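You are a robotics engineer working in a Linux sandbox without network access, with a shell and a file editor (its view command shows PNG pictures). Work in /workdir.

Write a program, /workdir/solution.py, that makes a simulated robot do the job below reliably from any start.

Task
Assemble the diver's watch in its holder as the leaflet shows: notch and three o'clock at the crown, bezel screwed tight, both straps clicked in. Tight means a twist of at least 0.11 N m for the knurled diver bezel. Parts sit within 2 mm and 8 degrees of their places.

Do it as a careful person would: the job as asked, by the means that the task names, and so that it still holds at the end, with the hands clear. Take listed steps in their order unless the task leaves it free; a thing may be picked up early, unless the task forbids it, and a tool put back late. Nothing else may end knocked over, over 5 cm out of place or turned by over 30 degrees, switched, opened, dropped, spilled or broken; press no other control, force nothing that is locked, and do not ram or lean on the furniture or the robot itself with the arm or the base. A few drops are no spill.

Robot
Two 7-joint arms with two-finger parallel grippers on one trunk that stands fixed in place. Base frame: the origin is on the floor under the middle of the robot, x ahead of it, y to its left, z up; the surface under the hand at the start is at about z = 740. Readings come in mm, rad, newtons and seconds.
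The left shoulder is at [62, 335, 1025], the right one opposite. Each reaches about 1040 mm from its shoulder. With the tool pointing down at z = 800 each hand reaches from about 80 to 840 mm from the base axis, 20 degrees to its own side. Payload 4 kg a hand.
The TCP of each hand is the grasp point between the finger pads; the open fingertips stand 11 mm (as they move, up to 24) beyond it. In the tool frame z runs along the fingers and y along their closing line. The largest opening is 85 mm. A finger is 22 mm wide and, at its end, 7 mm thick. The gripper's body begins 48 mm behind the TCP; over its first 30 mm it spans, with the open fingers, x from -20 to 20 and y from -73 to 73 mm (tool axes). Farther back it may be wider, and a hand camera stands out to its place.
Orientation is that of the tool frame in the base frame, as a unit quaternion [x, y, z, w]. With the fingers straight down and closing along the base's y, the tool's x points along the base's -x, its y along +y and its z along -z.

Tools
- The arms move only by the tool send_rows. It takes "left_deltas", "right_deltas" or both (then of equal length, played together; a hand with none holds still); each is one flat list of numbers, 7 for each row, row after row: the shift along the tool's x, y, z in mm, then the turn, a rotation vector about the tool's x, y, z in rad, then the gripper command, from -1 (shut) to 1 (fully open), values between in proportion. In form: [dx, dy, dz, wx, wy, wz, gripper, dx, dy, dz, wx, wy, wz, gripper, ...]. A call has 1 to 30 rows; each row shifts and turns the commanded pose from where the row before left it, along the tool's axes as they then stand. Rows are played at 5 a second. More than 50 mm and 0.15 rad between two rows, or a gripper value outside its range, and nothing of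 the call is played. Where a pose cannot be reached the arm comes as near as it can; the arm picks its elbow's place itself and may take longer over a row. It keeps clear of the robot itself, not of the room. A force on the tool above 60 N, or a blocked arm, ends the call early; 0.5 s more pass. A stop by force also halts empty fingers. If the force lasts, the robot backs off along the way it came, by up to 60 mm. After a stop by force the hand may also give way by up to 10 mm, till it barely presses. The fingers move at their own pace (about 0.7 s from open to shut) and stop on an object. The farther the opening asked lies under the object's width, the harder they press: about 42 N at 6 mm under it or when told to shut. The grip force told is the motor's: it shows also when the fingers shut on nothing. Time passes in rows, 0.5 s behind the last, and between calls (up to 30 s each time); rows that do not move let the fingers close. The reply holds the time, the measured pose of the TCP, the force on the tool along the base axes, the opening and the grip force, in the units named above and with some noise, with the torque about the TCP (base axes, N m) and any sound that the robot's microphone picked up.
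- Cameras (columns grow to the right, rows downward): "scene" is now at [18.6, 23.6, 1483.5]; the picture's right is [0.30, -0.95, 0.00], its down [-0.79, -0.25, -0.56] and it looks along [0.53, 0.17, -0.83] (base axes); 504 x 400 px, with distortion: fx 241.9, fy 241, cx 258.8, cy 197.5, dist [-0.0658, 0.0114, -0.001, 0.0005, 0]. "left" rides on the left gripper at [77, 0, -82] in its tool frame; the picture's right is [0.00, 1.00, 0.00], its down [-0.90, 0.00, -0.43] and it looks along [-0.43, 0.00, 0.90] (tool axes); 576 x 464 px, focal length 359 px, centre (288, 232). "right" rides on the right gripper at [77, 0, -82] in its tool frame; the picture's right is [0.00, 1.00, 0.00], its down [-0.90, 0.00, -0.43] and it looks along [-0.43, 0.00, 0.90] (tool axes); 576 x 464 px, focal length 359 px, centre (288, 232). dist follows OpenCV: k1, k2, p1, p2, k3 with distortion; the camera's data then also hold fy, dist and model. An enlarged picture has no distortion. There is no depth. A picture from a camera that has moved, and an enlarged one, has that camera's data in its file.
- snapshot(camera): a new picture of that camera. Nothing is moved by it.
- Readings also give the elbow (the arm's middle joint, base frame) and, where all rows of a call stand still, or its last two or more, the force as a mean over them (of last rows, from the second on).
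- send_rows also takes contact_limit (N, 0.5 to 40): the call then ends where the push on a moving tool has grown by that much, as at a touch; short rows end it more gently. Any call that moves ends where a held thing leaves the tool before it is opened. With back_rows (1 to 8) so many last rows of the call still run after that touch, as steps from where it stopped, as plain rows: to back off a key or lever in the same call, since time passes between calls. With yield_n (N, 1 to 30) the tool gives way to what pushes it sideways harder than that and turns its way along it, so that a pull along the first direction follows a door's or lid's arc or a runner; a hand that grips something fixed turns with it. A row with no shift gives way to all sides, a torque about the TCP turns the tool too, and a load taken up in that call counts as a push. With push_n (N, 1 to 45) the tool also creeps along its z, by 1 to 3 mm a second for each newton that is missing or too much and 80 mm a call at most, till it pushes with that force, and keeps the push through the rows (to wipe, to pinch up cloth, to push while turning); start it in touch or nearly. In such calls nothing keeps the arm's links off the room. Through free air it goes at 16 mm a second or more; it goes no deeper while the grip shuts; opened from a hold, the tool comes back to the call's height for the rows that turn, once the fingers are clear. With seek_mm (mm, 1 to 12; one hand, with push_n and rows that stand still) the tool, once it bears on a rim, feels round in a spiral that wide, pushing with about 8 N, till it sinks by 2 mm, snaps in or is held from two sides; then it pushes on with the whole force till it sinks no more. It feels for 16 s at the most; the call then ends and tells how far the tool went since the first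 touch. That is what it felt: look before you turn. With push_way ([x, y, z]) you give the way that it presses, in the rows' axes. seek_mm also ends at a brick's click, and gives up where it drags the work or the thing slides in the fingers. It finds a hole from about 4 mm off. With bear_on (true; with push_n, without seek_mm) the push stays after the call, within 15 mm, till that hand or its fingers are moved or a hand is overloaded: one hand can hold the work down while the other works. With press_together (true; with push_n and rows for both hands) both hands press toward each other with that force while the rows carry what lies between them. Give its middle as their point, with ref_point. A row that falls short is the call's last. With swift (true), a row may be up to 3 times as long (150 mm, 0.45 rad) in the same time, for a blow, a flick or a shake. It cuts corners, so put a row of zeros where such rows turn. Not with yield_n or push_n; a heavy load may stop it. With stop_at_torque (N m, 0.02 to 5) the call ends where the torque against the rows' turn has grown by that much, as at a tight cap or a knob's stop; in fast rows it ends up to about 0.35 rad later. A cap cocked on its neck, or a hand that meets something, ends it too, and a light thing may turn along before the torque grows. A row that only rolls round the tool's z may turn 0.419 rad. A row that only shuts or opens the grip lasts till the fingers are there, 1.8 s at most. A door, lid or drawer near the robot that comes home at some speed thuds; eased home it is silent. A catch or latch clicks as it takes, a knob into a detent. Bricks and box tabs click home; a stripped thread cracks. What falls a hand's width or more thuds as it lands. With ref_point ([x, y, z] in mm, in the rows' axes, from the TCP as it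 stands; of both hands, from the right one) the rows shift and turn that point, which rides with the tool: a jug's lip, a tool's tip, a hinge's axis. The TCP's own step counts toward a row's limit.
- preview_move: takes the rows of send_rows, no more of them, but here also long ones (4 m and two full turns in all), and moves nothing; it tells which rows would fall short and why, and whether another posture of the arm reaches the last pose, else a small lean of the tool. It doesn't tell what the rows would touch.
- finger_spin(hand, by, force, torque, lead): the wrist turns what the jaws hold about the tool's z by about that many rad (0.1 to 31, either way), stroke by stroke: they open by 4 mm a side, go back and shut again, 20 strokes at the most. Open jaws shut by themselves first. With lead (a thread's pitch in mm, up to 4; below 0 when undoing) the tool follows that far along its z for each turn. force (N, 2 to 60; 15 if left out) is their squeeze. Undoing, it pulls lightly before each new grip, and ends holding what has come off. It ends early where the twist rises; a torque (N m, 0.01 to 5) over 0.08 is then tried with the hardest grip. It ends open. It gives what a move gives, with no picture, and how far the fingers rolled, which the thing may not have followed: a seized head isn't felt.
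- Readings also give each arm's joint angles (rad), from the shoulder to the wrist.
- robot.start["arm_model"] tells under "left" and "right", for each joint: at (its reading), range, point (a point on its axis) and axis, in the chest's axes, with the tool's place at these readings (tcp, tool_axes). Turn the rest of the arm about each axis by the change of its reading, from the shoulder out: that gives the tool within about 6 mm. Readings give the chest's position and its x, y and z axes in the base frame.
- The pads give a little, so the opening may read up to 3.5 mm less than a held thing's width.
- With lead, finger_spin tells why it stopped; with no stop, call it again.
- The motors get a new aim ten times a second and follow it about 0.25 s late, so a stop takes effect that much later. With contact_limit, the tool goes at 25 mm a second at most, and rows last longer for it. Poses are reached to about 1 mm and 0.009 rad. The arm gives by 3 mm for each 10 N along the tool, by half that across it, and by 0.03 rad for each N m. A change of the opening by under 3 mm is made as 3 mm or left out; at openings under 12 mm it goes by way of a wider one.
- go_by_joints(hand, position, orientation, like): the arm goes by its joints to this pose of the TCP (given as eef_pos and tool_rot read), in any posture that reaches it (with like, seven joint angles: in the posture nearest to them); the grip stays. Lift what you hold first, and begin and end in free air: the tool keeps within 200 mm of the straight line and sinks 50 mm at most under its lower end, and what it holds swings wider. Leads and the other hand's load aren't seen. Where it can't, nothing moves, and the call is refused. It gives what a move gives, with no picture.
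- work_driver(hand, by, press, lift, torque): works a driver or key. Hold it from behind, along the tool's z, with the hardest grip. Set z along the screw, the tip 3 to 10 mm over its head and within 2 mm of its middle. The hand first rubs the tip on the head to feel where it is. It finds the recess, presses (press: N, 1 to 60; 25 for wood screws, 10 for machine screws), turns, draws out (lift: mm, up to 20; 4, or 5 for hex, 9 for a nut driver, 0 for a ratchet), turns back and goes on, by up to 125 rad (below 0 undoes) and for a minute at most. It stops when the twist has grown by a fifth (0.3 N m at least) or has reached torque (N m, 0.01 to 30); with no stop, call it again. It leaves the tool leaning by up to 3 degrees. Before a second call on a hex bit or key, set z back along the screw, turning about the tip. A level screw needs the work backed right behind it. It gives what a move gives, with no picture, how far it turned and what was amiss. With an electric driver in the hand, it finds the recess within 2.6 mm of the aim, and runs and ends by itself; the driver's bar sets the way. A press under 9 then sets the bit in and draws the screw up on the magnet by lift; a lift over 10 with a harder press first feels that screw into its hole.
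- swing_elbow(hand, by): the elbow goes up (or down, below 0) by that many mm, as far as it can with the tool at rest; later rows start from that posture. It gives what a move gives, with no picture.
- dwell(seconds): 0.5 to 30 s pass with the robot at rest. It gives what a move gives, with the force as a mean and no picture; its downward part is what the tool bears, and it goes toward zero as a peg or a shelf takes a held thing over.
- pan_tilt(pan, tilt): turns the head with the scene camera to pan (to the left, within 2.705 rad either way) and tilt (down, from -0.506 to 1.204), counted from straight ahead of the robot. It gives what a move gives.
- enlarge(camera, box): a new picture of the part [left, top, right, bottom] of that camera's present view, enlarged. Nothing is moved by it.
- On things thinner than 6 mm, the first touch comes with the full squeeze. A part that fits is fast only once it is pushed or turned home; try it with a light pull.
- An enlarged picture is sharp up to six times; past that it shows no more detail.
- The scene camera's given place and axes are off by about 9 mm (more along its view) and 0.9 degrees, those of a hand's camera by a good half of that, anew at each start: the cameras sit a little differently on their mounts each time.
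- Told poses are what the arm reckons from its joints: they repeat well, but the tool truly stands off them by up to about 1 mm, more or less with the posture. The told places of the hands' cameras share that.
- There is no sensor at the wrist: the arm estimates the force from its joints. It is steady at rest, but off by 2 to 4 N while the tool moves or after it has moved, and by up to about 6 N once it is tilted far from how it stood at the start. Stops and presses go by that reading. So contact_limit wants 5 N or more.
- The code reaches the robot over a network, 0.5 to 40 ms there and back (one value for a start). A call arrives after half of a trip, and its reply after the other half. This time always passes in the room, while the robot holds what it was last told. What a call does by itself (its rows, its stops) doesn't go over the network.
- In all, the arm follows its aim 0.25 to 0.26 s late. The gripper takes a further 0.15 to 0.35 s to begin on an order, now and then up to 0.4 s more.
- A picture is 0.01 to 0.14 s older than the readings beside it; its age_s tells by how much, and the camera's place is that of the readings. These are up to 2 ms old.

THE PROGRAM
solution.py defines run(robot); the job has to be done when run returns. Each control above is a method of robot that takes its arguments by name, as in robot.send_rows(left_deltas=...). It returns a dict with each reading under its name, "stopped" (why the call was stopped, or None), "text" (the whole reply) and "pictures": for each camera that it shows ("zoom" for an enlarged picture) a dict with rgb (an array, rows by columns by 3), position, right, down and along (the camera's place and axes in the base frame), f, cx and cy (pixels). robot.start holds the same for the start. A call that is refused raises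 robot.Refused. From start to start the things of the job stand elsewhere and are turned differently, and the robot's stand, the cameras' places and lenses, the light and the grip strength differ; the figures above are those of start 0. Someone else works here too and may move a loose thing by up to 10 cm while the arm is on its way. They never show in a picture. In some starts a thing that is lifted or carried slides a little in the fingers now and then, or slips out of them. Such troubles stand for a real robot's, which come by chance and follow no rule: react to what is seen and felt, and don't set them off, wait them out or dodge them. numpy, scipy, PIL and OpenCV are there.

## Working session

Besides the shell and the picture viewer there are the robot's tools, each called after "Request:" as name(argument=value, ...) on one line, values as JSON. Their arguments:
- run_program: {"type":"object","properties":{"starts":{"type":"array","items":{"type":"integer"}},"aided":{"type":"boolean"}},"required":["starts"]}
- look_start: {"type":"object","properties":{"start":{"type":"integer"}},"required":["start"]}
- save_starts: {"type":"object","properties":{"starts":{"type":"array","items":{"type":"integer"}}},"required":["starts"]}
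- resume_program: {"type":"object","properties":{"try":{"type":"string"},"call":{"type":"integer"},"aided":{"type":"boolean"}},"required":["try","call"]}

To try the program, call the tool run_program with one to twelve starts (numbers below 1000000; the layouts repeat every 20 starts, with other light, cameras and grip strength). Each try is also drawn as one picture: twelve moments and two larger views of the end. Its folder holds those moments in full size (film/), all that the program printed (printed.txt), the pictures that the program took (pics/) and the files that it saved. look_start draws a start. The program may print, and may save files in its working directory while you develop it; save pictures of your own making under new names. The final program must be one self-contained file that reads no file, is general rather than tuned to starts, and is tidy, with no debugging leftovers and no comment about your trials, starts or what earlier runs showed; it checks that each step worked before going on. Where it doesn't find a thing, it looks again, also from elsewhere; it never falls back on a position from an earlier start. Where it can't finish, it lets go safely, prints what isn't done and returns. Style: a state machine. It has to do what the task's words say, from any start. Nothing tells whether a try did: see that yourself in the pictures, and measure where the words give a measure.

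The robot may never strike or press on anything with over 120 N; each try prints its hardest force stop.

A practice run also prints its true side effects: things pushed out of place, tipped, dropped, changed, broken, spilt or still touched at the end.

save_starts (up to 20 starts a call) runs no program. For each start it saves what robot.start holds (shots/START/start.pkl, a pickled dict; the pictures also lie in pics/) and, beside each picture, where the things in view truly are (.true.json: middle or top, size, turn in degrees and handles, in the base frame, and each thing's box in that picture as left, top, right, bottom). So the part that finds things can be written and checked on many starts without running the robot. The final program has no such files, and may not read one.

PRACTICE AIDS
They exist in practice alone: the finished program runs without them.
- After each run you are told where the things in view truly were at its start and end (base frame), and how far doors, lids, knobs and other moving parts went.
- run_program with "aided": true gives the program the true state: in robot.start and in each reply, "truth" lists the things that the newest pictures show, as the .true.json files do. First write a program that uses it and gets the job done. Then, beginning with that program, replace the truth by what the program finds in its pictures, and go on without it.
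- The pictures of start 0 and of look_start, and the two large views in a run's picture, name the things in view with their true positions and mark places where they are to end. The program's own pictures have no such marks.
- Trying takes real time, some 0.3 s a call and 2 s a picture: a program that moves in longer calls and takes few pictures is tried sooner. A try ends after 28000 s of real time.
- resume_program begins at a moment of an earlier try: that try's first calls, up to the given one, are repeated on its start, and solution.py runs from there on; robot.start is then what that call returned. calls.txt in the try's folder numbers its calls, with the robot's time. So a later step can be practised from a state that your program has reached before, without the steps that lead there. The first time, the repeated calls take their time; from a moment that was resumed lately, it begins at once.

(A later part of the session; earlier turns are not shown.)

```bash
cd /workdir; cat src/c_vision.py
```

```text
# ---------------------------------------------------------------- vision

SIGHT_STEPS = np.r_[0.25, 0.6, 1, 1.5, 2, 3, 4, 5, 6.5, 8:20:2, 20:72:4]


def ramp(values, low, high):
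    return np.clip((values - low) / (high - low), 0, 1)


def structure(image, blur):
    """The squared colour gradient at each pixel: xx, xy and yy."""
    image = cv2.GaussianBlur(image, (0, 0), blur)
    gx, gy = (cv2.Sobel(image, cv2.CV_32F, dx, 1 - dx, scale=0.125) for dx in (1, 0))
    return np.dstack([(gx * gx).sum(2), (gx * gy).sum(2), (gy * gy).sum(2)])


class Camera:
    """Where the camera sits on the hand, and the gain that brings its colours to a standard light."""

    def __init__(self, mount):
        self.mount = mount
        self.gain = np.ones(3, np.float32)


class View:
    """A picture, with the pose and the opening of the hand that took it."""

    def __init__(self, camera, picture, tool, width):
        self.camera, self.tool, self.width = camera, tool, width
        self.raw, self.f = picture["rgb"], picture["f"]
        self.centre = np.array([picture["cx"], picture["cy"]]) - 0.5

    @property
    def rgb(self):
        return self.raw * self.camera.gain

    @cached_property
    def structure(self):
        return structure(self.rgb, 1.1)

    @property
    def eye(self):
        return self.tool * self.camera.mount

    def project(self, points, eye=None):
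        q = (eye or self.eye).local(points)
        return self.centre + self.f * q[..., :2] / q[..., 2:]

    def shows(self, points, blockers):
        """Which points are in the picture, hidden by neither the fingers nor a (thing, pose)."""
        pixels = self.project(points)
        shown = ((pixels > 2) & (pixels < np.array(self.raw.shape[1::-1]) - 3)).all(1)
        return shown & in_sight(points, self.eye.p, [(fingers(self.width), self.tool)]
                                + [(thing.solids, pose) for thing, pose in blockers if not thing.clear])

    def edges(self, thing, pose, gap, others=()):
        points, tangents = outline(thing.solids + thing.key, pose, self.eye.p, gap)
        shown = self.shows(points, [(thing, pose), *others])
        shown &= in_sight(points, self.eye.p, [(thing.solids, pose)]) if thing.clear else True
        return points[shown], tangents[shown]


def outline(solids, pose, eye, gap):
    points, tangents = zip(*(solid.edges(pose.local(eye), gap) for solid in solids))
    return pose(np.vstack(points)), np.vstack(tangents) @ pose.R.T


def in_sight(points, eye, bodies):
    rays = points[:, None] + unit(eye - points)[:, None] * SIGHT_STEPS[:, None]
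    free = np.ones(len(points), bool)
    for solids, pose in bodies:
        local = pose.local(rays)
        for solid in solids:
            free &= ~solid.contains(local).any(1)
    return free


class Plan:
    """Views from one place, redrawn on a level plane as maps of edges and colours."""

    def __init__(self, views, middle, span, pixel):
        self.eye, self.middle, self.pixel = views[0].eye.p, np.array(middle, float), pixel
        self.size = int(2 * span / pixel)
        corner = self.middle - np.array([1, 1, 0]) * (self.size - 1) * pixel / 2
        image = np.zeros((self.size, self.size, 3), np.float32)
        seen = np.zeros((self.size, self.size), np.uint8)
        square = np.float32([[0, 0], [1, 0], [1, 1], [0, 1]]) * 20 + self.size / 2
        for view in views:
            pixels = view.project(corner + np.c_[square * pixel, np.zeros(4)])
            warp = cv2.getPerspectiveTransform(np.float32(pixels), square)
            shrink = np.linalg.norm(pixels[1] - pixels[0]) / 20
            smooth = cv2.GaussianBlur(view.rgb, (0, 0), 0.4 * shrink)
            inside = cv2.warpPerspective(np.ones(smooth.shape[:2], np.uint8), warp, seen.shape, flags=cv2.INTER_NEAREST)
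            drawn = cv2.warpPerspective(smooth, warp, seen.shape, borderMode=cv2.BORDER_REPLICATE)
            image[inside > 0] = drawn[inside > 0]
            seen |= inside
        seen = cv2.erode(seen, np.ones((5, 5), np.uint8))
        xx, xy, yy = cv2.split(structure(image, 0.7))
        image = cv2.GaussianBlur(image, (0, 0), 0.7)
        r, g, b = cv2.split(image)
        brightest, dimmest = image.max(2), image.min(2)
        self.maps = {
            "edge": np.dstack([xx - yy, 2 * xy]) * (seen / (xx + yy + 30))[..., None],
            "blue": ramp((b - np.maximum(r, g)) / (b + 10), 0.1, 0.28),
            "orange": ramp((r - g) / (r + 10), 0.28, 0.4),
            "pale": ramp(dimmest / (brightest + 1), 0.55, 0.75) * ramp(dimmest, 70, 120)}

    def match(self, thing, attitudes, cell, view=None):
        """For each attitude, a thing's score at each cell. With a view, it is drawn as that view sees it."""
        cells = round(self.size * self.pixel / cell)
        cell = self.size * self.pixel / cells
        maps = {name: cv2.GaussianBlur(cv2.resize(self.maps[name], (cells, cells), interpolation=cv2.INTER_AREA), (0, 0), 0.6)
                for name in ["edge"] + [tint[0] for tint in thing.tints]}
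        tints = [(colour, [faces(solids, max(0.8, cell * 0.7)) for solids in areas]) for colour, *areas in thing.tints]

        def spots(points):
            return (on_level(self.eye, points, self.middle[2]) if view else points)[:, :2] - self.middle[:2]

        def correlate(name, points, weights):
            xy = spots(points) / cell
            half = int(np.abs(xy).max()) + 2
            kernel = splat(xy + half, weights, 2 * half + 1)
            padded = cv2.copyMakeBorder(maps[name], half, half, half, half, cv2.BORDER_CONSTANT)
            return cv2.matchTemplate(padded, kernel, cv2.TM_CCORR)

        for attitude in attitudes:
            pose = Pose(self.middle, attitude) * Pose(-UP * thing.top)
            if view:
                points, tangents = view.edges(thing, pose, cell)
            else:
                points, tangents = outline(thing.solids, pose, self.middle + UP * 1e4, cell)
                upper = points[:, 2] > self.middle[2] - 6
                points, tangents = points[upper], tangents[upper]
            if len(points) < 10:
                yield np.zeros((cells, cells))
                continue
            along = spots(points + tangents) - spots(points)
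            angle = 2 * np.arctan2(along[:, 1], along[:, 0])
            score = np.maximum(correlate("edge", points, -np.c_[np.cos(angle), np.sin(angle)] / len(points)), 0)
            for colour, areas in tints:
                areas = [pose(area)[view.shows(pose(area), [])] if view else pose(area) for area in areas]
                weights = np.concatenate([np.full(len(area), sign / (len(area) + 1)) for area, sign in zip(areas, (1, -1))])
                score *= ramp(correlate(colour, np.vstack(areas), weights[:, None]), -0.1, 1) if len(areas[0]) else 0.5
            yield score

    def cells(self, scores):
        """The places of a map's cells."""
        along = ((np.arange(len(scores)) + 0.5) / len(scores) - 0.5) * self.size * self.pixel
        return self.middle + np.dstack([*np.meshgrid(along, along), np.zeros_like(scores)])


def splat(xy, weights, size):
    """Spread weights at fractional positions over a square image."""
    image = np.zeros((size, size, weights.shape[1]), np.float32)
    low = np.floor(xy).astype(int)
    for step in ((0, 0), (0, 1), (1, 0), (1, 1)):
        share = (1 - np.abs(xy - low - step)).prod(1, keepdims=True)
        np.add.at(image, (low[:, 1] + step[1], low[:, 0] + step[0]), weights * share)
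    return image


ACROSS = np.arange(-3.0, 3.01, 0.08)


def edge_profiles(view, pose, points, tangents):
    """Edges found across each model edge: how sure, at what offset, and how the offset goes with the pose."""
    pixels = view.project(points)
    normals = unit((view.project(points + 0.1 * tangents) - pixels)[:, ::-1] * [1, -1])
    scale = view.f / view.eye.local(points)[:, 2]
    spots = np.float32(pixels[:, None] + (normals * scale[:, None])[:, None] * ACROSS[:, None])
    xx, xy, yy = cv2.split(cv2.remap(view.structure, spots, None, cv2.INTER_LINEAR))
    nx, ny = normals[:, :1], normals[:, 1:]
    energy = np.maximum(xx * nx * nx + 2 * xy * nx * ny + yy * ny * ny, 0)
    strength = gaussian_filter1d(np.sqrt(energy), 0.8, axis=1)
    before, after = np.roll(strength, 1, 1), np.roll(strength, -1, 1)
    peaks = (strength > before) & (strength >= after)
    peaks[:, [0, -1]] = False
    sure = peaks * (energy / (xx + yy + 1e-3)) ** 4 * energy / (energy + 16)
    offsets = ACROSS + 0.04 * peaks * (after - before) / np.maximum(2 * strength - before - after, 1e-6)
    local = pose.local(points)
    slopes = np.stack([((view.project(pose.changed(step)(local)) - pixels) * normals).sum(1) / scale / 0.01
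                       for step in np.eye(6) * 0.01], axis=1)
    return sure, offsets, slopes


def fit(views, thing, pose, doubt, others=(), about=None):
    """Lay a thing's edges on those in the views. Returns its pose and the share of edges that were met.

    doubt says how far the given pose may be shifted and turned, in its own frame or in that of about.
    """
    doubt, start, moved, met = np.array(doubt, float), about or pose, np.zeros(6), 0.0
    frame, within = start, start.inverse() * pose
    for tries, stray in ((3000, 0.8), (300, 0.25), (1, 0.1)):
        found = [(view, *view.edges(thing, frame * within, 0.7, others)) for view in views]
        found = [edge_profiles(view, frame, points, tangents) for view, points, tangents in found if len(points)]
        if sum(len(sure) for sure, _, _ in found) < 12:
            return pose, 0.0
        sure, offsets, slopes = (np.vstack(each) for each in zip(*found))
        slopes = slopes * doubt
        spread = np.linalg.cholesky(np.linalg.inv(np.eye(6) + slopes.T @ slopes / len(slopes) / stray ** 2))
        guesses = np.random.default_rng(0).normal(size=(tries, 6)) @ spread.T
        guesses[0] = 0
        soft = np.minimum(gaussian_filter1d(sure, 4, axis=1, mode="constant") * 10, 1)
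        index = np.clip(np.rint((guesses @ slopes.T - ACROSS[0]) / 0.08).astype(int), 0, len(ACROSS) - 1)
        order = np.argsort(-soft[np.arange(len(sure)), index].sum(1))
        results = [settle(sure, offsets, slopes, guess, moved) for guess in [guesses[0], *guesses[order[:min(tries - 1, 10)]]]]
        met, step = max(results, key=lambda result: result[0] - 0.002 * ((result[1] + moved) ** 2).sum())
        moved = moved + step
        frame = start.changed(moved * doubt)
    return frame * within, met


def settle(sure, offsets, slopes, step, moved):
    """Draw a guess towards the nearest edges, looking ever more narrowly."""
    for width in (0.4, 0.3, 0.3, 0.2, 0.2, 0.15, 0.15, 0.15):
        pull = sure * np.exp(-0.5 * ((offsets - (slopes @ step)[:, None]) / width) ** 2)
        total = pull.sum(1) + 1e-9
        weight = np.minimum(total, 1) / (3 * width) ** 2
        aim = (pull * offsets).sum(1) / total
        step = np.linalg.solve(slopes.T * weight @ slopes + np.eye(6), slopes.T @ (weight * aim) - moved)
    return pull.max(1).mean(), step


def fit_level(views, thing, pose, others):
    """Fit a thing that lies flat at a known height."""
    pose, met = fit(views, thing, pose.level(), thing.doubt(1, 1e-3, 1e-3, 2.5), others)
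    return pose.level(), met


def find_near(views, thing, seat, way, others):
    """Fit a thing at its seat, unless it fits clearly better on its way there."""
    pose, met = fit(views, thing, seat, thing.doubt(0.6, 0.4, 1, 3), others)
    off, off_met = max((fit(views, thing, seat * Pose(np.multiply(way, by)), thing.doubt(1.5, 2, 6, 4), others)
                        for by in (1, 5, 9)), key=lambda result: result[1])
    return (off, off_met) if off_met > 1.25 * met else (pose, met)


def search(view, thing, top, span, attitudes):
    """For each attitude, where the middle of a thing's top matches best within span mm of a point, and the score."""
    plan = Plan([view], top, span + thing.reach + 8, 0.3)
    for scores in plan.match(thing, attitudes, max(0.45, thing.reach / 70), view):
        cells = plan.cells(scores)
        scores[np.linalg.norm(cells - top, axis=2) > span] = 0
        yield cells.reshape(-1, 3)[scores.argmax()], scores.max()


def on_level(eye, points, z):
    """Where the lines of sight to points meet a height."""
    return eye + (points - eye) * (z - eye[2]) / (points[..., 2:] - eye[2])


def balance(view, holder):
    """Set the camera's gain so that the holder's pale rails show as a light grey."""
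    points = holder(faces(RAILS, 2))
    columns, rows = np.rint(view.project(points[view.shows(points, [])])).astype(int).T
    view.camera.gain = np.float32(190 / np.median(view.raw[rows, columns], axis=0))


def crossing(eyes, points):
    """Where the lines of sight from eyes to points meet, and by how much they miss."""
    across = [np.eye(3) - np.outer(d, d) for d in unit(np.array(points) - eyes)]
    point = np.linalg.solve(sum(across), sum(a @ eye for a, eye in zip(across, eyes)))
    return point, sum(np.linalg.norm(a @ (point - eye)) for a, eye in zip(across, eyes))


def locate(views, thing, guess, span, heights, leans, others):
    """Search the views at each height and lean, then fit the thing where the best lines of sight meet."""
    yaws = guess.yaw + (np.zeros(1) if thing.round or thing.key else np.arange(-15, 16, 3))
    body = replace(thing, solids=[s for s in thing.solids if isinstance(s, Tube)], key=[], round=True) if thing.key else thing
    attitudes = [turn(z=yaw) @ turn(*lean) for yaw in yaws for lean in leans]
    eyes, starts, fits = [view.eye.p for view in views], [], []
    for z in heights:
        searches = [search(view, body, [*guess.p[:2], z + thing.top], span, attitudes) for view in views]
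        for attitude, *found in zip(attitudes, *searches):
            tops, scores = zip(*found)
            top, miss = crossing(eyes, tops)
            if min(scores) > 0.3 * thing.plain and miss < 3 and abs(top[2] - thing.top - z) < 8:
                starts.append((-sum(scores), len(starts), Pose(top, attitude) * Pose(-UP * thing.top)))
    doubt = body.doubt(1, 1.5, 3 if len(leans) == 1 else 6, 3)
    for _, _, pose in sorted(starts)[:min(len(leans), 4)]:
        fits.append(fit(views, body, pose, doubt, others))
    pose, met = max(fits, key=lambda result: result[1], default=(guess, 0.0))
    if thing.key and met:
        return fit(views, thing, turned_to_key(views, thing, pose), thing.doubt(0.5, 0.5, 2, 3), others)
    return pose, met


def turned_to_key(views, thing, pose):
    """A round thing's pose, turned so that its key lies on the one in the views."""
    yaws, scores = np.arange(-180, 180, 1.0), 0
    turns = Rotation.from_euler("z", yaws[:, None], degrees=True).as_matrix()
    for mark in thing.key + thing.blank:
        weight = 1 if mark in thing.key else -0.5
        points, tangents = (np.einsum("yij,nj->yni", turns, vectors).reshape(-1, 3) for vectors in mark.edges(UP, 0.6))
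        for view in views:
            sure, offsets, _ = edge_profiles(view, pose, pose(points), tangents @ pose.R.T)
            scores += weight * (sure * np.exp(-0.5 * (offsets / 0.25) ** 2)).max(1).reshape(len(yaws), -1).sum(1)
    return pose.changed([0, 0, 0, 0, 0, yaws[np.argmax(scores)]])


def hole_is_ahead(view, case):
    """Seen from its +x side, a case shows the crown's hole either in its near outer wall or its far inner one."""
    along, z = np.meshgrid(np.arange(-8, 8.01, 0.1), np.arange(3.3, 5.6, 0.1))
    marked = []
    for radius, half in ((23.4, 2.6), (-19.45, 1.6)):
        wall = np.dstack([radius * np.cos(along / radius), radius * np.sin(along / radius), z])
        patch = cv2.remap(view.rgb, np.float32(view.project(case(wall))), None, cv2.INTER_LINEAR)
        rough = np.abs(gaussian_filter1d(patch, 2.5, axis=1, order=2)).mean((0, 2)) + 0.03
        marked.append(rough[np.abs(along[0]) < half].mean() / rough[np.abs(along[0]) > half + 1].mean())
    return marked[0] > marked[1]


def survey(views, things, middle, taken):
    """Likely places of each thing in a wide view, best first. taken lists (thing, pose) that are known."""
    plan, taken, places = Plan(views, middle, 370, 0.45), list(taken), {}
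    for thing in things:
        count = 1 if thing.round else 48 if thing.reach < 20 else 90
        scores, yaws, all_yaws = np.float32(-1), 0, np.arange(count) * 360 / count
        for yaw, score in zip(all_yaws, plan.match(thing, [turn(z=yaw) for yaw in all_yaws], max(0.8, thing.reach / 28))):
            scores, yaws = np.maximum(scores, score), np.where(score > scores, yaw, yaws)
        cells = plan.cells(scores)
        for other, pose in taken:
            local = np.abs(pose.level().local(cells))
            (x, y), rounded = other.covers, other.round
            scores[np.hypot(local[..., 0], local[..., 1]) < x if rounded else (local[..., 0] < x) & (local[..., 1] < y)] = 0
        places[thing] = []
        while len(places[thing]) < 3 and scores.max() > 0.5 * thing.plain:
            best = np.unravel_index(scores.argmax(), scores.shape)
            pose = Pose(cells[best] - UP * thing.top, turn(z=yaws[best]))
            if not places[thing] and scores.max() > thing.plain:
                taken.append((thing, pose))
            places[thing].append(pose)
            scores[np.linalg.norm(cells - cells[best], axis=2) < thing.reach] = 0
    return places


def board_under(places, board, z):
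    """The pose of a board that brings the most stands under their parts, or None."""
    pairs = [(complex(*at), complex(*pose.p[:2])) for thing, (at, _) in board.items() for pose in places[thing][:1]]
    best, most = None, 1
    for (a, p), (b, q) in itertools.combinations(pairs, 2):
        spin = np.exp(1j * np.angle((q - p) / (b - a)))
        origin = (p + q - spin * (a + b)) / 2
        agree = sum(math.exp(-abs(origin + spin * at - seen) / 8) for at, seen in pairs)
        if agree > most:
            best, most = Pose([origin.real, origin.imag, z], turn(z=np.angle(spin, deg=True))), agree
    return best


def calibrate(camera, told, holder, sightings):
    """The camera's mount and the holder's pose that explain best where the holder showed in each view.

    Level views cannot tell the holder's height from the camera's, so the holder keeps its height.
    """
    marks = np.array([(*at, 5) for at in PINS] + [(*at, -16) for at in SCREWS])
    doubt = np.array([6, 6, 6, 0.6, 0.6, 0.6, 30, 30, 0, 0, 0, 10])

    def misses(x):
        mount, points = told.changed((x * doubt)[:6]), holder.changed((x * doubt)[6:])(marks)
        return np.concatenate([(view.project(points, view.tool * mount) - view.project(seen(marks), eye)).ravel()
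                               * eye.local(points)[:, 2].repeat(2) / view.f / 0.15
                               for view, eye, seen in sightings] + [x])

    best = least_squares(misses, np.zeros(12), bounds=(-4, 4), loss="soft_l1")
    camera.mount = told.changed((best.x * doubt)[:6])
    return holder.changed((best.x * doubt)[6:]), 0.15 * np.abs(best.fun[:-12]).mean()
```

```bash
cd /workdir; cat src/d_arm.py; sed -n 1,330p src/e_job.py
```

```text
# ---------------------------------------------------------------- the arm

DOWN = np.diag([1.0, -1.0, -1.0])      # fingers down, the camera on the side of +x
UPRIGHT_REACH = 705.0                  # farther from the shoulder than this, the hand has to lean
WRIST_TO_TIPS = 330.0
SMALL_STEP = 2.3                       # the shortest step that the arm follows well


class Trouble(Exception):
    """Something did not go as planned."""


class Arm:
    """An arm with its gripper and camera. Keeps track of the pose that it has commanded."""

    def __init__(self, robot, hand):
        self.robot, self.hand, self.reading, self.heard = robot, hand, robot.start, ""
        self.aim = self.tool
        self.opening = min(self.width, 85.0)
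        chest = Pose(robot.start["chest position"], np.array(robot.start["chest axes"]).T)
        self.shoulder = chest(robot.start["arm_model"][hand]["point"][1])
        picture = robot.start["pictures"][hand]
        self.told_mount = self.tool.inverse() * self.camera_of(picture)
        self.camera = Camera(self.told_mount)
        self.frame = np.array(picture["rgb"].shape[1::-1])
        self.focus, self.centre = picture["f"], np.array([picture["cx"], picture["cy"]])

    def read(self, name):
        return self.reading.get(f"{self.hand}_{name}")

    @staticmethod
    def camera_of(picture):
        axes = np.c_[picture["right"], picture["down"], picture["along"]]
        return Pose(picture["position"], Rotation.from_matrix(axes).as_matrix())

    @property
    def tool(self):
        return Pose(self.read("eef_pos"), Rotation.from_quat(self.read("tool_rot")).as_matrix())

    @property
    def width(self):
        return self.read("width")

    @property
    def tips(self):
        return self.tool([0, 0, tip_length(self.width)])

    @property
    def force(self):
        return np.array(self.read("mean force") or self.read("wrist_force"))

    @property
    def twist(self):
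        return self.read("moment")[2]

    @property
    def holds(self):
        return self.read("grip_force") > 2.5 and self.width > 3

    def call(self, control, **arguments):
        reply = getattr(self.robot, control)(**arguments)
        self.heard += "".join(line for line in reply["text"].splitlines() if line.startswith("heard"))
        if "left_eef_pos" in reply:
            self.reading = reply
        return reply

    def bearing(self, pose):
        """To which side of the hand the camera stands, within the range that the wrist can turn through."""
        middle = 5 if self.hand == "left" else 50
        return wrap(pose.yaw - middle) + middle

    def azimuth(self, point):
        return math.degrees(math.atan2(point[1] - self.shoulder[1], point[0] - self.shoulder[0]))

    def lean(self, point):
        """How far the fingers have to tip outwards to reach a point."""
        beyond = math.dist(point[:2], self.shoulder[:2]) - UPRIGHT_REACH
        return math.degrees(math.asin(np.clip(beyond / WRIST_TO_TIPS, 0, 0.5)))

    def over(self, tips, side, width, pitch=0):
        """The tool's pose with the fingertips at a point and the camera to that side.

        With a pitch the fingers point that much towards the side, and their low corners are at the point.
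        """
        azimuth = self.azimuth(tips)
        if pitch:
            return Pose(tips, turn(z=side) @ turn(y=-pitch) @ DOWN) * Pose((11, 0, -tip_length(width)))
        axes = turn(z=azimuth) @ turn(y=-self.lean(tips)) @ turn(z=side - azimuth) @ DOWN
        return Pose(tips, axes) * Pose((0, 0, -tip_length(width)))

    def way_to(self, goal, step, turn_step):
        """Evenly spaced poses from the commanded one to a goal, turning the way that the wrist can."""
        start, sides = self.aim, (self.bearing(self.aim), self.bearing(goal))
        first, last = turn(z=-sides[0]) @ start.R, turn(z=-sides[1]) @ goal.R
        nod = Rotation.from_matrix(last @ first.T).as_rotvec(degrees=True)
        count = math.ceil(max(np.linalg.norm(goal.p - start.p) / step,
                              (abs(sides[1] - sides[0]) + np.linalg.norm(nod)) / turn_step, 0.5))
        return [Pose(start.p + share * (goal.p - start.p),
                     turn(z=sides[0] + share * (sides[1] - sides[0])) @ turn(*(share * nod)) @ first)
                for share in np.arange(1, count + 1) / count]

    def rows_to(self, goal, step, turn_step):
        for pose in self.way_to(goal, step, turn_step):
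            change, self.aim = self.aim.inverse() * pose, pose
            yield [*change.p, *Rotation.from_matrix(change.R).as_rotvec()]

    def move(self, *goals, step=25.0, turn_step=8.0, rest=1, may_stop=False, **options):
        """Go through the goals, then stand still for some rows. Tells whether the move was stopped."""
        rows = [row for goal in goals for row in self.rows_to(goal, step, turn_step)] + [[0] * 6] * rest
        fell_short = False
        for first in range(0, len(rows), 30):
            numbers = [float(v) for row in rows[first:first + 30] for v in (*row, self.opening / 42.5 - 1)]
            reply = self.call("send_rows", **{f"{self.hand}_deltas": numbers}, **options)
            if reply["stopped"]:
                self.aim = self.tool
                if may_stop:
                    return True
                raise Trouble(reply["stopped"])
            fell_short |= "out of reach" in reply["text"]
        if fell_short:
            miss, self.aim = self.aim.inverse() * self.tool, self.tool
            if np.linalg.norm(miss.p) > 4 or Rotation.from_matrix(miss.R).magnitude() > 0.05:
                raise Trouble("the place is out of reach")
        return False

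    def cross_to(self, goal):
        """Move in legs, and raise the elbow whenever a turn of the hand has swung it out towards the wall."""
        for leg in self.way_to(goal, 1000, 65):
            self.move(leg)
            elbow = Pose(self.shoulder, turn(z=self.azimuth(leg.p))).local(self.read("elbow"))
            if elbow[1] > 25 and self.read("elbow")[1] > self.shoulder[1] > 0:
                self.call("swing_elbow", hand=self.hand, by=40)

    def swing_to(self, goal):
        """Go by the joints, into the posture that has the elbow up and so away from any wall."""
        azimuth = math.radians(self.azimuth(goal.p))
        posture = [-azimuth, 0.4, 0, 1.8, 0, 1, azimuth - math.radians(self.bearing(goal))]
        stopped = self.call("go_by_joints", hand=self.hand, position=goal.p.tolist(), like=posture,
                            orientation=Rotation.from_matrix(goal.R).as_quat().tolist())["stopped"]
        self.aim = self.tool
        if stopped:
            raise Trouble(stopped)
        self.move(rest=2)

    def waiting_by(self, point):
        """A pose with the fingers down, out of the other hand's way, from which to turn and point at that place."""
        return self.over([point[0] - 80, self.shoulder[1], point[2] + 60], 0, 0)

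    def stand_up(self, point):
        """If the fingers point sideways at that place, draw them back and turn them down."""
        if self.tool.tilt > 45:
            self.move(self.tool * Pose((0, 0, -60)), step=10, may_stop=True)
            self.cross_to(self.waiting_by(point))

    def shift(self, by, **options):
        return self.move(self.aim.shifted(by), **options)

    def relax(self):
        """Stop pushing: command the pose that the hand has."""
        self.move(Pose(self.tool.p, self.aim.R), step=4, may_stop=True)

    def rise(self, by):
        """Straight up, gently when it is not far."""
        if by > 1:
            self.shift(UP * by, step=6 if by < 40 else 12, rest=0)

    def open_to(self, width):
        if abs(width - self.opening) > 0.1:
            self.opening = float(np.clip(width, 0, 85))
            if self.move(rest=3, may_stop=True):
                self.move(rest=3, may_stop=True)

    def land(self, goal, within=0.3, askew=2.0, back=UP):
        """Come to a pose exactly: each approach scatters a little, so repeat it until one is good."""
        tips = [0, 0, tip_length(self.width)]
        short = 0
        for attempt in range(12):
            self.move(goal.shifted(3 * back), goal, step=6)
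            miss, turned = self.tool(tips) - goal(tips), wrap(self.tool.yaw - goal.yaw)
            if max(math.hypot(*miss[:2]) / within, abs(turned) / askew) < 1 + attempt / 12 and abs(miss[2]) < 0.4:
                return
            short = short + 1 if miss @ back > 1 else 0
            if miss @ back > 2.5 or short > 2:
                break
            share = max(0.3, 0.8 / (attempt + 1))
            self.aim = Pose(self.aim.p + share * miss, turn(z=share * turned) @ self.aim.R)
        if np.linalg.norm(miss) > 1:
            raise Trouble("something is in the way of the hand")

    def feel(self, way, depth, limit):
        """Step along a way until the push has grown to the limit. Returns the push."""
        self.move(rest=2)
        idle, push, count = self.force, 0.0, math.ceil(depth / SMALL_STEP)
        for _ in range(count):
            self.shift(way * SMALL_STEP, rest=2)
            push = (idle - self.force) @ way
            if push > limit:
                break
        return push

    def picture(self, corner, share):
        """An enlarged picture of a share of the camera's view, from that corner on."""
        corner = np.clip(corner, 0, (1 - share) * self.frame)
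        bounds = [round(v) for v in (*corner, *(corner + share * self.frame))]
        picture = self.call("enlarge", camera=self.hand, box=bounds)["pictures"]["zoom"]
        axes = self.camera_of(picture).R @ self.told_mount.R.T
        return View(self.camera, picture, Pose(self.tool.p, axes), self.width)

    def look(self, point, size):
        """An enlarged picture that shows at least size mm round a point."""
        seen = (self.tool * self.camera.mount).local(point)
        share = np.clip(self.focus * size / seen[2] / self.frame[1], 1 / 6, 1)
        return self.picture(self.centre + self.focus * seen[:2] / seen[2] - share * self.frame / 2, share)

    def look_down_from(self, eye):
        """Enlarged pictures that together show all there is under a place, bar the strip behind the fingers."""
        self.rise(TABLE_Z + 150 - self.tips[2])
        self.open_to(85)
        self.swing_to(Pose(eye, turn(z=-90) @ DOWN) * self.told_mount.inverse())
        views = [self.picture(self.frame * [across, down], 0.38) for down in (0, 0.36) for across in (0, 0.31, 0.62)]
        self.swing_to(self.over([*eye[:2], TABLE_Z + 180], 0, 85))
        return views

    def park(self):
        """Up and out of the other hand's way, to its own side."""
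        self.rise(TABLE_Z + 260 - self.tips[2])
        self.cross_to(Pose([self.aim.p[0], 1.15 * self.shoulder[1], self.aim.p[2]], self.aim.R))


# ---------------------------------------------------------------- the job

class State(Enum):
    """For each part: FIND, PICK, one way of putting it, CHECK, then perhaps one way of fastening it."""
    FIND_HOLDER = auto()
    CALIBRATE = auto()
    FIND = auto()
    PICK = auto()
    SET_ASIDE = auto()
    TURN_OVER = auto()
    SET_DOWN = auto()
    SLIDE_IN = auto()
    LAY_ON = auto()
    CHECK = auto()
    CENTRE = auto()
    TIGHTEN = auto()
    SQUARE = auto()
    CLICK = auto()
    NEXT = auto()
    REVIEW = auto()
    NUDGE = auto()
    RECOVER = auto()
    GIVE_UP = auto()
    LEAVE = auto()
    END = auto()


@dataclass(eq=False)
class Waist:
    """A way for the fingers to close on a part, in its own frame."""
    at: tuple                    # the point between them, at the height up to which they touch it
    side: float                  # where the camera stands, square to their closing line
    width: float
    cost: float = 0.0
    ahead: float = 0.0           # how far from that point, towards the camera, their middle stands
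    pitch: float = 0.0           # pitched, their corners pinch what is too flat for their ends
    spread: float = 0.0          # how far apart the points lie at which one of them touches
    proper: bool = True          # so held, the part can be taken to its seat or turned over
    upturned: bool = False       # the fingers come from the part's underside


@dataclass(eq=False)
class Step:
    thing: Thing
    seat: tuple                  # where it belongs, in the frame of the case
    waists: list                 # the usual one first
    depth: float                 # how far below a waist the fingertips should go
    put: State
    fasten: State = State.NEXT
    proud: float = 0.0           # how far above its seat it rests until it is fastened
    inside: bool = False         # it lies inside the case, where the fingers cannot follow it
    squeeze: float = 2.8         # by how much the fingers are told to close beyond its width

    @property
    def width(self):
        return self.waists[0].width


@dataclass
class Grip:
    waist: Waist
    tool: Pose
    width: float
    grounded: bool               # the fingertips go down until they touch
    proper: bool


def diameters(width, z, first=0, sides=range(-45, 135, 15), cost=0):
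    return [Waist((0, 0, z), first + side, width, cost + abs(side) / 8 + 3 * abs(ahead), ahead)
            for side in sorted(sides, key=abs) for ahead in (0, 7, -7)]


def pinches(width, z):
    return [Waist((0, 0, z), side, width, 40, pitch=45) for side in range(0, 180, 15)]


def walls(inner, outer, z):
    """With one finger inside a ring."""
    chord = math.sqrt(inner ** 2 - 11 ** 2)
    return [Waist(turn(z=side) @ [0, sign * (outer + chord) / 2, z], side, outer - chord, 20, spread=22, proper=False)
            for side in range(0, 360, 20) for sign in (-1, 1)]


def crossways(width, taper, ys):
    return [Waist((0, y, 3.4), 90, width - taper * abs(y - ys[0]), abs(y - ys[0]) / 10) for y in ys]


def from_below(waists, z=0.0):
    return [replace(waist, at=(*waist.at[:2], z), upturned=True) for waist in waists]


def either_way(waists):
    return waists + from_below(waists)


STEPS = [
    Step(CASE, (0, 0, 0), diameters(46.3, 6.7, 90, [0]) + diameters(42.2, 11.3, cost=8) + walls(19.45, 21.1, 11.3)
         + from_below(diameters(46.3, 0, 90, range(-30, 31, 15)), 1.7), 3.7, State.SET_DOWN),
    Step(RING, (0, 0, 2), either_way(diameters(37.7, 5.25) + walls(15.1, 19, 5.25)), 3.4, State.SET_DOWN, inside=True),
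    Step(MOVEMENT, (0, 0, 2.2), diameters(38, 5.5) + from_below(diameters(29, 0)), 3.4, State.SET_DOWN, inside=True),
    Step(CROWN, (19.4, 0, 0.2), [Waist((7.15, 0, 4.9), 0, 8.3, ahead=ahead, proper=ahead == 9) for ahead in (9, 0, -7)],
         3.3, State.SLIDE_IN, State.NUDGE),
    Step(DIAL_RING, (0, 0, 7.8), either_way(diameters(37.7, 2) + pinches(37.7, 2) + walls(17.1, 18.95, 2)),
         3.8, State.SET_DOWN, inside=True),
    Step(CRYSTAL, (0, 0, 9.9), either_way(diameters(38.3, 2.65) + pinches(38.3, 2.65)), 3.5, State.SET_DOWN, inside=True),
    Step(BEZEL, (0, 0, 6.9), either_way(diameters(46.5, 5.7) + walls(17.85, 23.3, 6.5)),
         4.2, State.LAY_ON, State.TIGHTEN, proud=1.5),
    Step(SHORT_STRAP, (0, 68.5, 2.1), either_way(crossways(23.4, 0.04, [-25.5, -14, -2, 12, -38])),
         5.4, State.LAY_ON, State.CLICK, proud=1.2, squeeze=6.5),
    Step(LONG_STRAP, (0, -81.25, 2.1), either_way(crossways(23.4, 0.036, [38.25, 24, 10, -4, -18, -32, 51])),
         5.4, State.LAY_ON, State.CLICK, proud=1.2, squeeze=5)]
CROWN_STEP = STEPS[3]
SURVEY_ORDER = [BEZEL, DIAL_RING, RING, CASE, LONG_STRAP, SHORT_STRAP, MOVEMENT, CROWN, CRYSTAL]

OUTLOOKS = [(450, 180, 1200), (380, 250, 1160), (400, 30, 1160), (560, 60, 1160), (560, 280, 1160)]
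HOLDER_HEIGHT = 24.0
STAND = -5.0                          # heights count from the holder's top
LEVELS = (STAND, -15, -24, 2, 11)     # what a part may lie on: a stand, a board, the mat, a rail, the case
CLEAR = 21.0                          # what is this far above the holder's top passes over everything
BITE, CORNER_BITE = 2.7, 1.5          # how far the fingers have to reach below a brim to hold
RIM = 11.9                            # fingertips this far above it just clear the open case
BEZEL_WIDTH, BEZEL_GRIP = 46.5, 8.6
CROWN_END, CASE_PLAY = 30.3, 1.1
MAX_TROUBLES = 8
MEETING = np.array([480.0, -50.0, TABLE_Z + 160])     # where the hands meet


class Assembly:
    def __init__(self, robot):
        self.robot, self.arm, self.helper = robot, Arm(robot, "left"), Arm(robot, "right")
        self.steps = list(STEPS)
        self.overview = None          # the latest wide views
        self.calibrated = False
        self.holder = None            # poses in the base frame
        self.case = None
        self.part = None
        self.places = {}              # where each part may be, the likeliest first
        self.boards = []              # (board, pose)
        self.grip = None
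        self.grips_tried = []         # the tool's poses in grips that have failed
        self.held = None              # the part's pose in the tool frame while it is held
        self.lost_at = None           # about where the part was when it slipped out
        self.placed = False           # the part has been let go at its seat
        self.troubles = 0             # what has gone wrong with this part so far
        self.tries = Counter()        # how often each state has been entered for this part

    def run(self, state=State.FIND_HOLDER):
        while state is not State.END:
            self.tries[state] += 1
            try:
                state = getattr(self, state.name.lower())()
            except (Trouble, self.robot.Refused) as trouble:
                print(f"{state.name}, {self.step.thing.name if self.steps else 'watch'}: {trouble}")
                self.troubles += 1
                if state in (State.GIVE_UP, State.LEAVE):
                    state = State.LEAVE if state is State.GIVE_UP else State.END
                else:
                    state = State.GIVE_UP if self.troubles > MAX_TROUBLES else State.RECOVER

    @property
    def step(self):
        return self.steps[0]

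    @property
    def seat(self):
        return (self.case or self.holder) * Pose(self.step.seat)

    @property
    def rest(self):
        """Where the part lies once it is let go, before it is fastened."""
        return self.seat.shifted(UP * self.step.proud)

    @property
    def outwards(self):
        """The way from the case to a strap's seat. It is zero for the other parts, and at the end."""
        return self.case.R[:, 1] * np.sign(self.step.seat[1] if self.steps else 0)

    @property
    def watch(self):
        """The parts that are in place, with their poses."""
        return [(step.thing, self.case * Pose(step.seat)) for step in STEPS if step not in self.steps]

    def relief(self):
        """The heights of all that is known, bar the part itself and the stand that it lies on."""
        bodies = [(thing.solids, pose) for thing, pose in [(HOLDER, self.holder), *self.watch]]
        bodies += [([box(-x, x, -y, y, 0, 12)], pose) for step in self.steps[1:]
                   for (x, y), pose in zip([step.thing.covers], self.places[step.thing])]
        for board, pose in self.boards:
            stands = [(solids, pose * Pose((*at, 0))) for at, solids in board.values()]
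            bodies += [(BOARD, pose)] + [stand for stand in stands if math.dist(stand[1].p, self.part.p) > 5]
        return Relief(self.holder.p, bodies)

    # ------------------------------------------------------------ moving and looking

    def lowest(self, tool):
        """The height of the lowest point of the fingers and of what they hold, with the tool at a pose."""
        points = finger_ends(self.arm.width)
        if self.held is not None:
            points = np.r_[points, outline(self.step.thing.solids, self.held, UP, 3)[0]]
        return tool(points)[:, 2].min()

    def travel_over(self, goal):
        """Up, then across to above a pose of the tool, clear of everything."""
        arm, clear = self.arm, self.holder.p[2] + CLEAR
        arm.rise(clear - 1 - self.lowest(arm.aim))
        margin = 0
        if self.held is None:
            arm.opening, margin = 85.0, tip_length(0) - tip_length(arm.width)
        arm.cross_to(goal.shifted(UP * max(0, clear + margin - self.lowest(goal))))

    def travel(self, tips, side):
        self.travel_over(self.arm.over(tips, side, 0))

    def views_of(self, point, side, size):
        """Two views of a point. The hand steps aside towards the holder, and stays aside if it holds a part."""
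        axes = turn(z=side)
        across = math.copysign(40, (self.holder.p - point) @ axes[:, 1])
        views = []
        for aside in ((-45, across, 0), (0, 0, 0) if self.held is None else (-45, -across, 0)):
            self.travel(point + axes @ aside, side)
            views.append(self.arm.look(point, size))
        return views

    def read_overview(self, things, taken):
        """Note where in the latest wide views the things may be."""
        top = self.holder.p[2] if self.holder else TABLE_Z + HOLDER_HEIGHT
        self.places.update(survey(self.overview, things, [*self.overview[0].eye.p[:2], top], taken))

    def look_again(self, outlook):
        """Take wide views and seek the part in them, wherever nothing else is known to be."""
        thing, taken = self.step.thing, [(HOLDER, self.holder), *self.watch]
        taken += [(step.thing, pose) for step in self.steps[1:] for pose in self.places[step.thing][:1]]
        if thing.clear:                       # it looks much like an empty stand
            taken += [(other, pose * Pose((*at, 0))) for board, pose in self.boards
                      for other, (at, _) in board.items() if other is not thing]
        self.overview = self.arm.look_down_from(outlook)
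        self.read_overview([thing], taken)
        if self.lost_at:
            self.places[thing].insert(1, self.lost_at)
            self.lost_at = None

    def inspect(self, guess):
        """The part's pose if it lies near a guess, or None. It is sought on a stand first, then lying anyhow."""
        thing, levels = self.step.thing, self.holder.p[2] + np.array(LEVELS)
        side = self.step.waists[0].side
        if thing.round or thing.key:
            square = [pose.yaw for board, pose in self.boards if thing in board] or [self.holder.yaw]
            guess = guess.facing(self.arm.azimuth(guess.p) - side if self.arm.lean(guess.p) else square[0])
        span = 30 if self.troubles else 20
        views = self.views_of(guess([0, 0, thing.top]), guess.yaw + side, 2 * (thing.reach + span) - 10)
        pose, met = locate(views, thing, guess, span, levels[:1], [(0, 0)], self.watch)
        if self.troubles or met < 1.3 * thing.sure or pose.tilt > 4 or abs(pose.p[2] - levels[0]) > 2.5:
            pose, met = max((pose, met), locate(views, thing, guess, span, levels, [(0, 0)] + thing.leans, self.watch),
                            key=lambda result: result[1])
        if met < thing.sure:
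            return None
        level = levels[np.abs(levels - pose.p[2]).argmin()]
        if abs(level - pose.p[2]) < 2.5 and pose.tilt < 4:
            pose = fit_level(views, thing, pose.shifted(UP * (level - pose.p[2]) / 2), self.watch)[0]
            pose.p[2] = level
        if thing is CASE:
            pose = pose.facing(self.holder.yaw + wrap(pose.yaw - self.holder.yaw, 180))
            self.travel(pose([50, 0, 0]), pose.yaw)
            if not hole_is_ahead(self.arm.look(pose([0, 0, 5]), 55), pose):
                pose = pose.facing(pose.yaw + 180)
        return pose

    def measure_case(self, views=None):
        """Find where the case stands in the play that the holder gives it."""
        views = views or self.views_of(self.holder([0, 0, 6]), self.holder.yaw, 75)
        others = dict(self.watch[1:])
        body = CLOSED_CASE if others.pop(BEZEL, None) else CASE
        if self.placed and self.case:
            others[self.step.thing] = self.rest
        pose, met = fit_level(views, body, self.case or self.holder, others.items())
        free, free_met = fit(views, body, pose, (1.5, 1.5, 2.5, 4, 4, 2), others.items())
        lifted = free_met > 1.25 * met and (free.p[2] - self.holder.p[2] > 2.2 or free.tilt > 3.5)
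        if met < CASE.sure or lifted or np.linalg.norm(pose.p - self.holder.p) > 2.5:
            raise Trouble("the case is not seated in the holder")
        self.case = pose

    def measure_hold(self):
        """Look how the part sits in the fingers now."""
        arm, thing = self.arm, self.step.thing
        self.need_hold()
        expected = arm.tool * self.held
        view = arm.look(expected([0, 0, thing.top / 2]), 2 * thing.reach + 22)
        fingertips = Pose(arm.tips, arm.tool.R)
        (pose, met), (slid, slid_met) = (fit([view], thing, expected, doubt, about=fingertips) for doubt in
                                         ((0.3, 0.15, 0.1, 0.3, 1.5, 1), (3, 0.2, 2, 0.5, 8, 5)))
        if slid_met > 1.2 * met:
            pose, met = slid, slid_met
        if met > thing.sure:
            self.held = arm.tool.inverse() * pose

    def need_hold(self):
        if not self.arm.holds:
            raise Trouble("it has slipped out of the fingers")

    def carry_to(self, target):
        """Bring the part above a pose, and return the tool's pose that puts it there."""
        self.travel_over(target * self.held.inverse())
        self.measure_hold()
        return target * self.held.inverse()

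    def let_go(self):
        self.need_hold()
        self.arm.open_to(self.grip.width + 8)
        self.held, self.placed = None, True
        return State.CHECK

    # ------------------------------------------------------------ getting ready

    def find_holder(self):
        self.helper.park()
        self.holder, self.arm.camera.mount = None, self.arm.told_mount
        self.overview = self.arm.look_down_from(OUTLOOKS[self.troubles % len(OUTLOOKS)])
        self.arm.camera.gain[:] = 105 / np.mean([view.raw for view in self.overview])
        self.read_overview([HOLDER], [])
        if not self.places[HOLDER]:
            raise Trouble("the holder is not in sight")
        self.holder = self.places[HOLDER][0]
        return State.CALIBRATE

    def calibrate(self):
        """Learn how the camera sits on the hand from views of the holder, and the height by touching it."""
        arm, first, sightings = self.arm, self.holder, []
        for side, aside in ((0, (0, 0, 70)), (0, (-60, 45, 45)), (90, (0, 0, 45)), (90, (-50, -45, 110)),
                            (-90, (0, 0, 110)), (-90, (-60, 45, 45)), (-90, (0, 0, 35))):
            self.travel(self.holder.p + turn(z=side) @ aside, side)
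```

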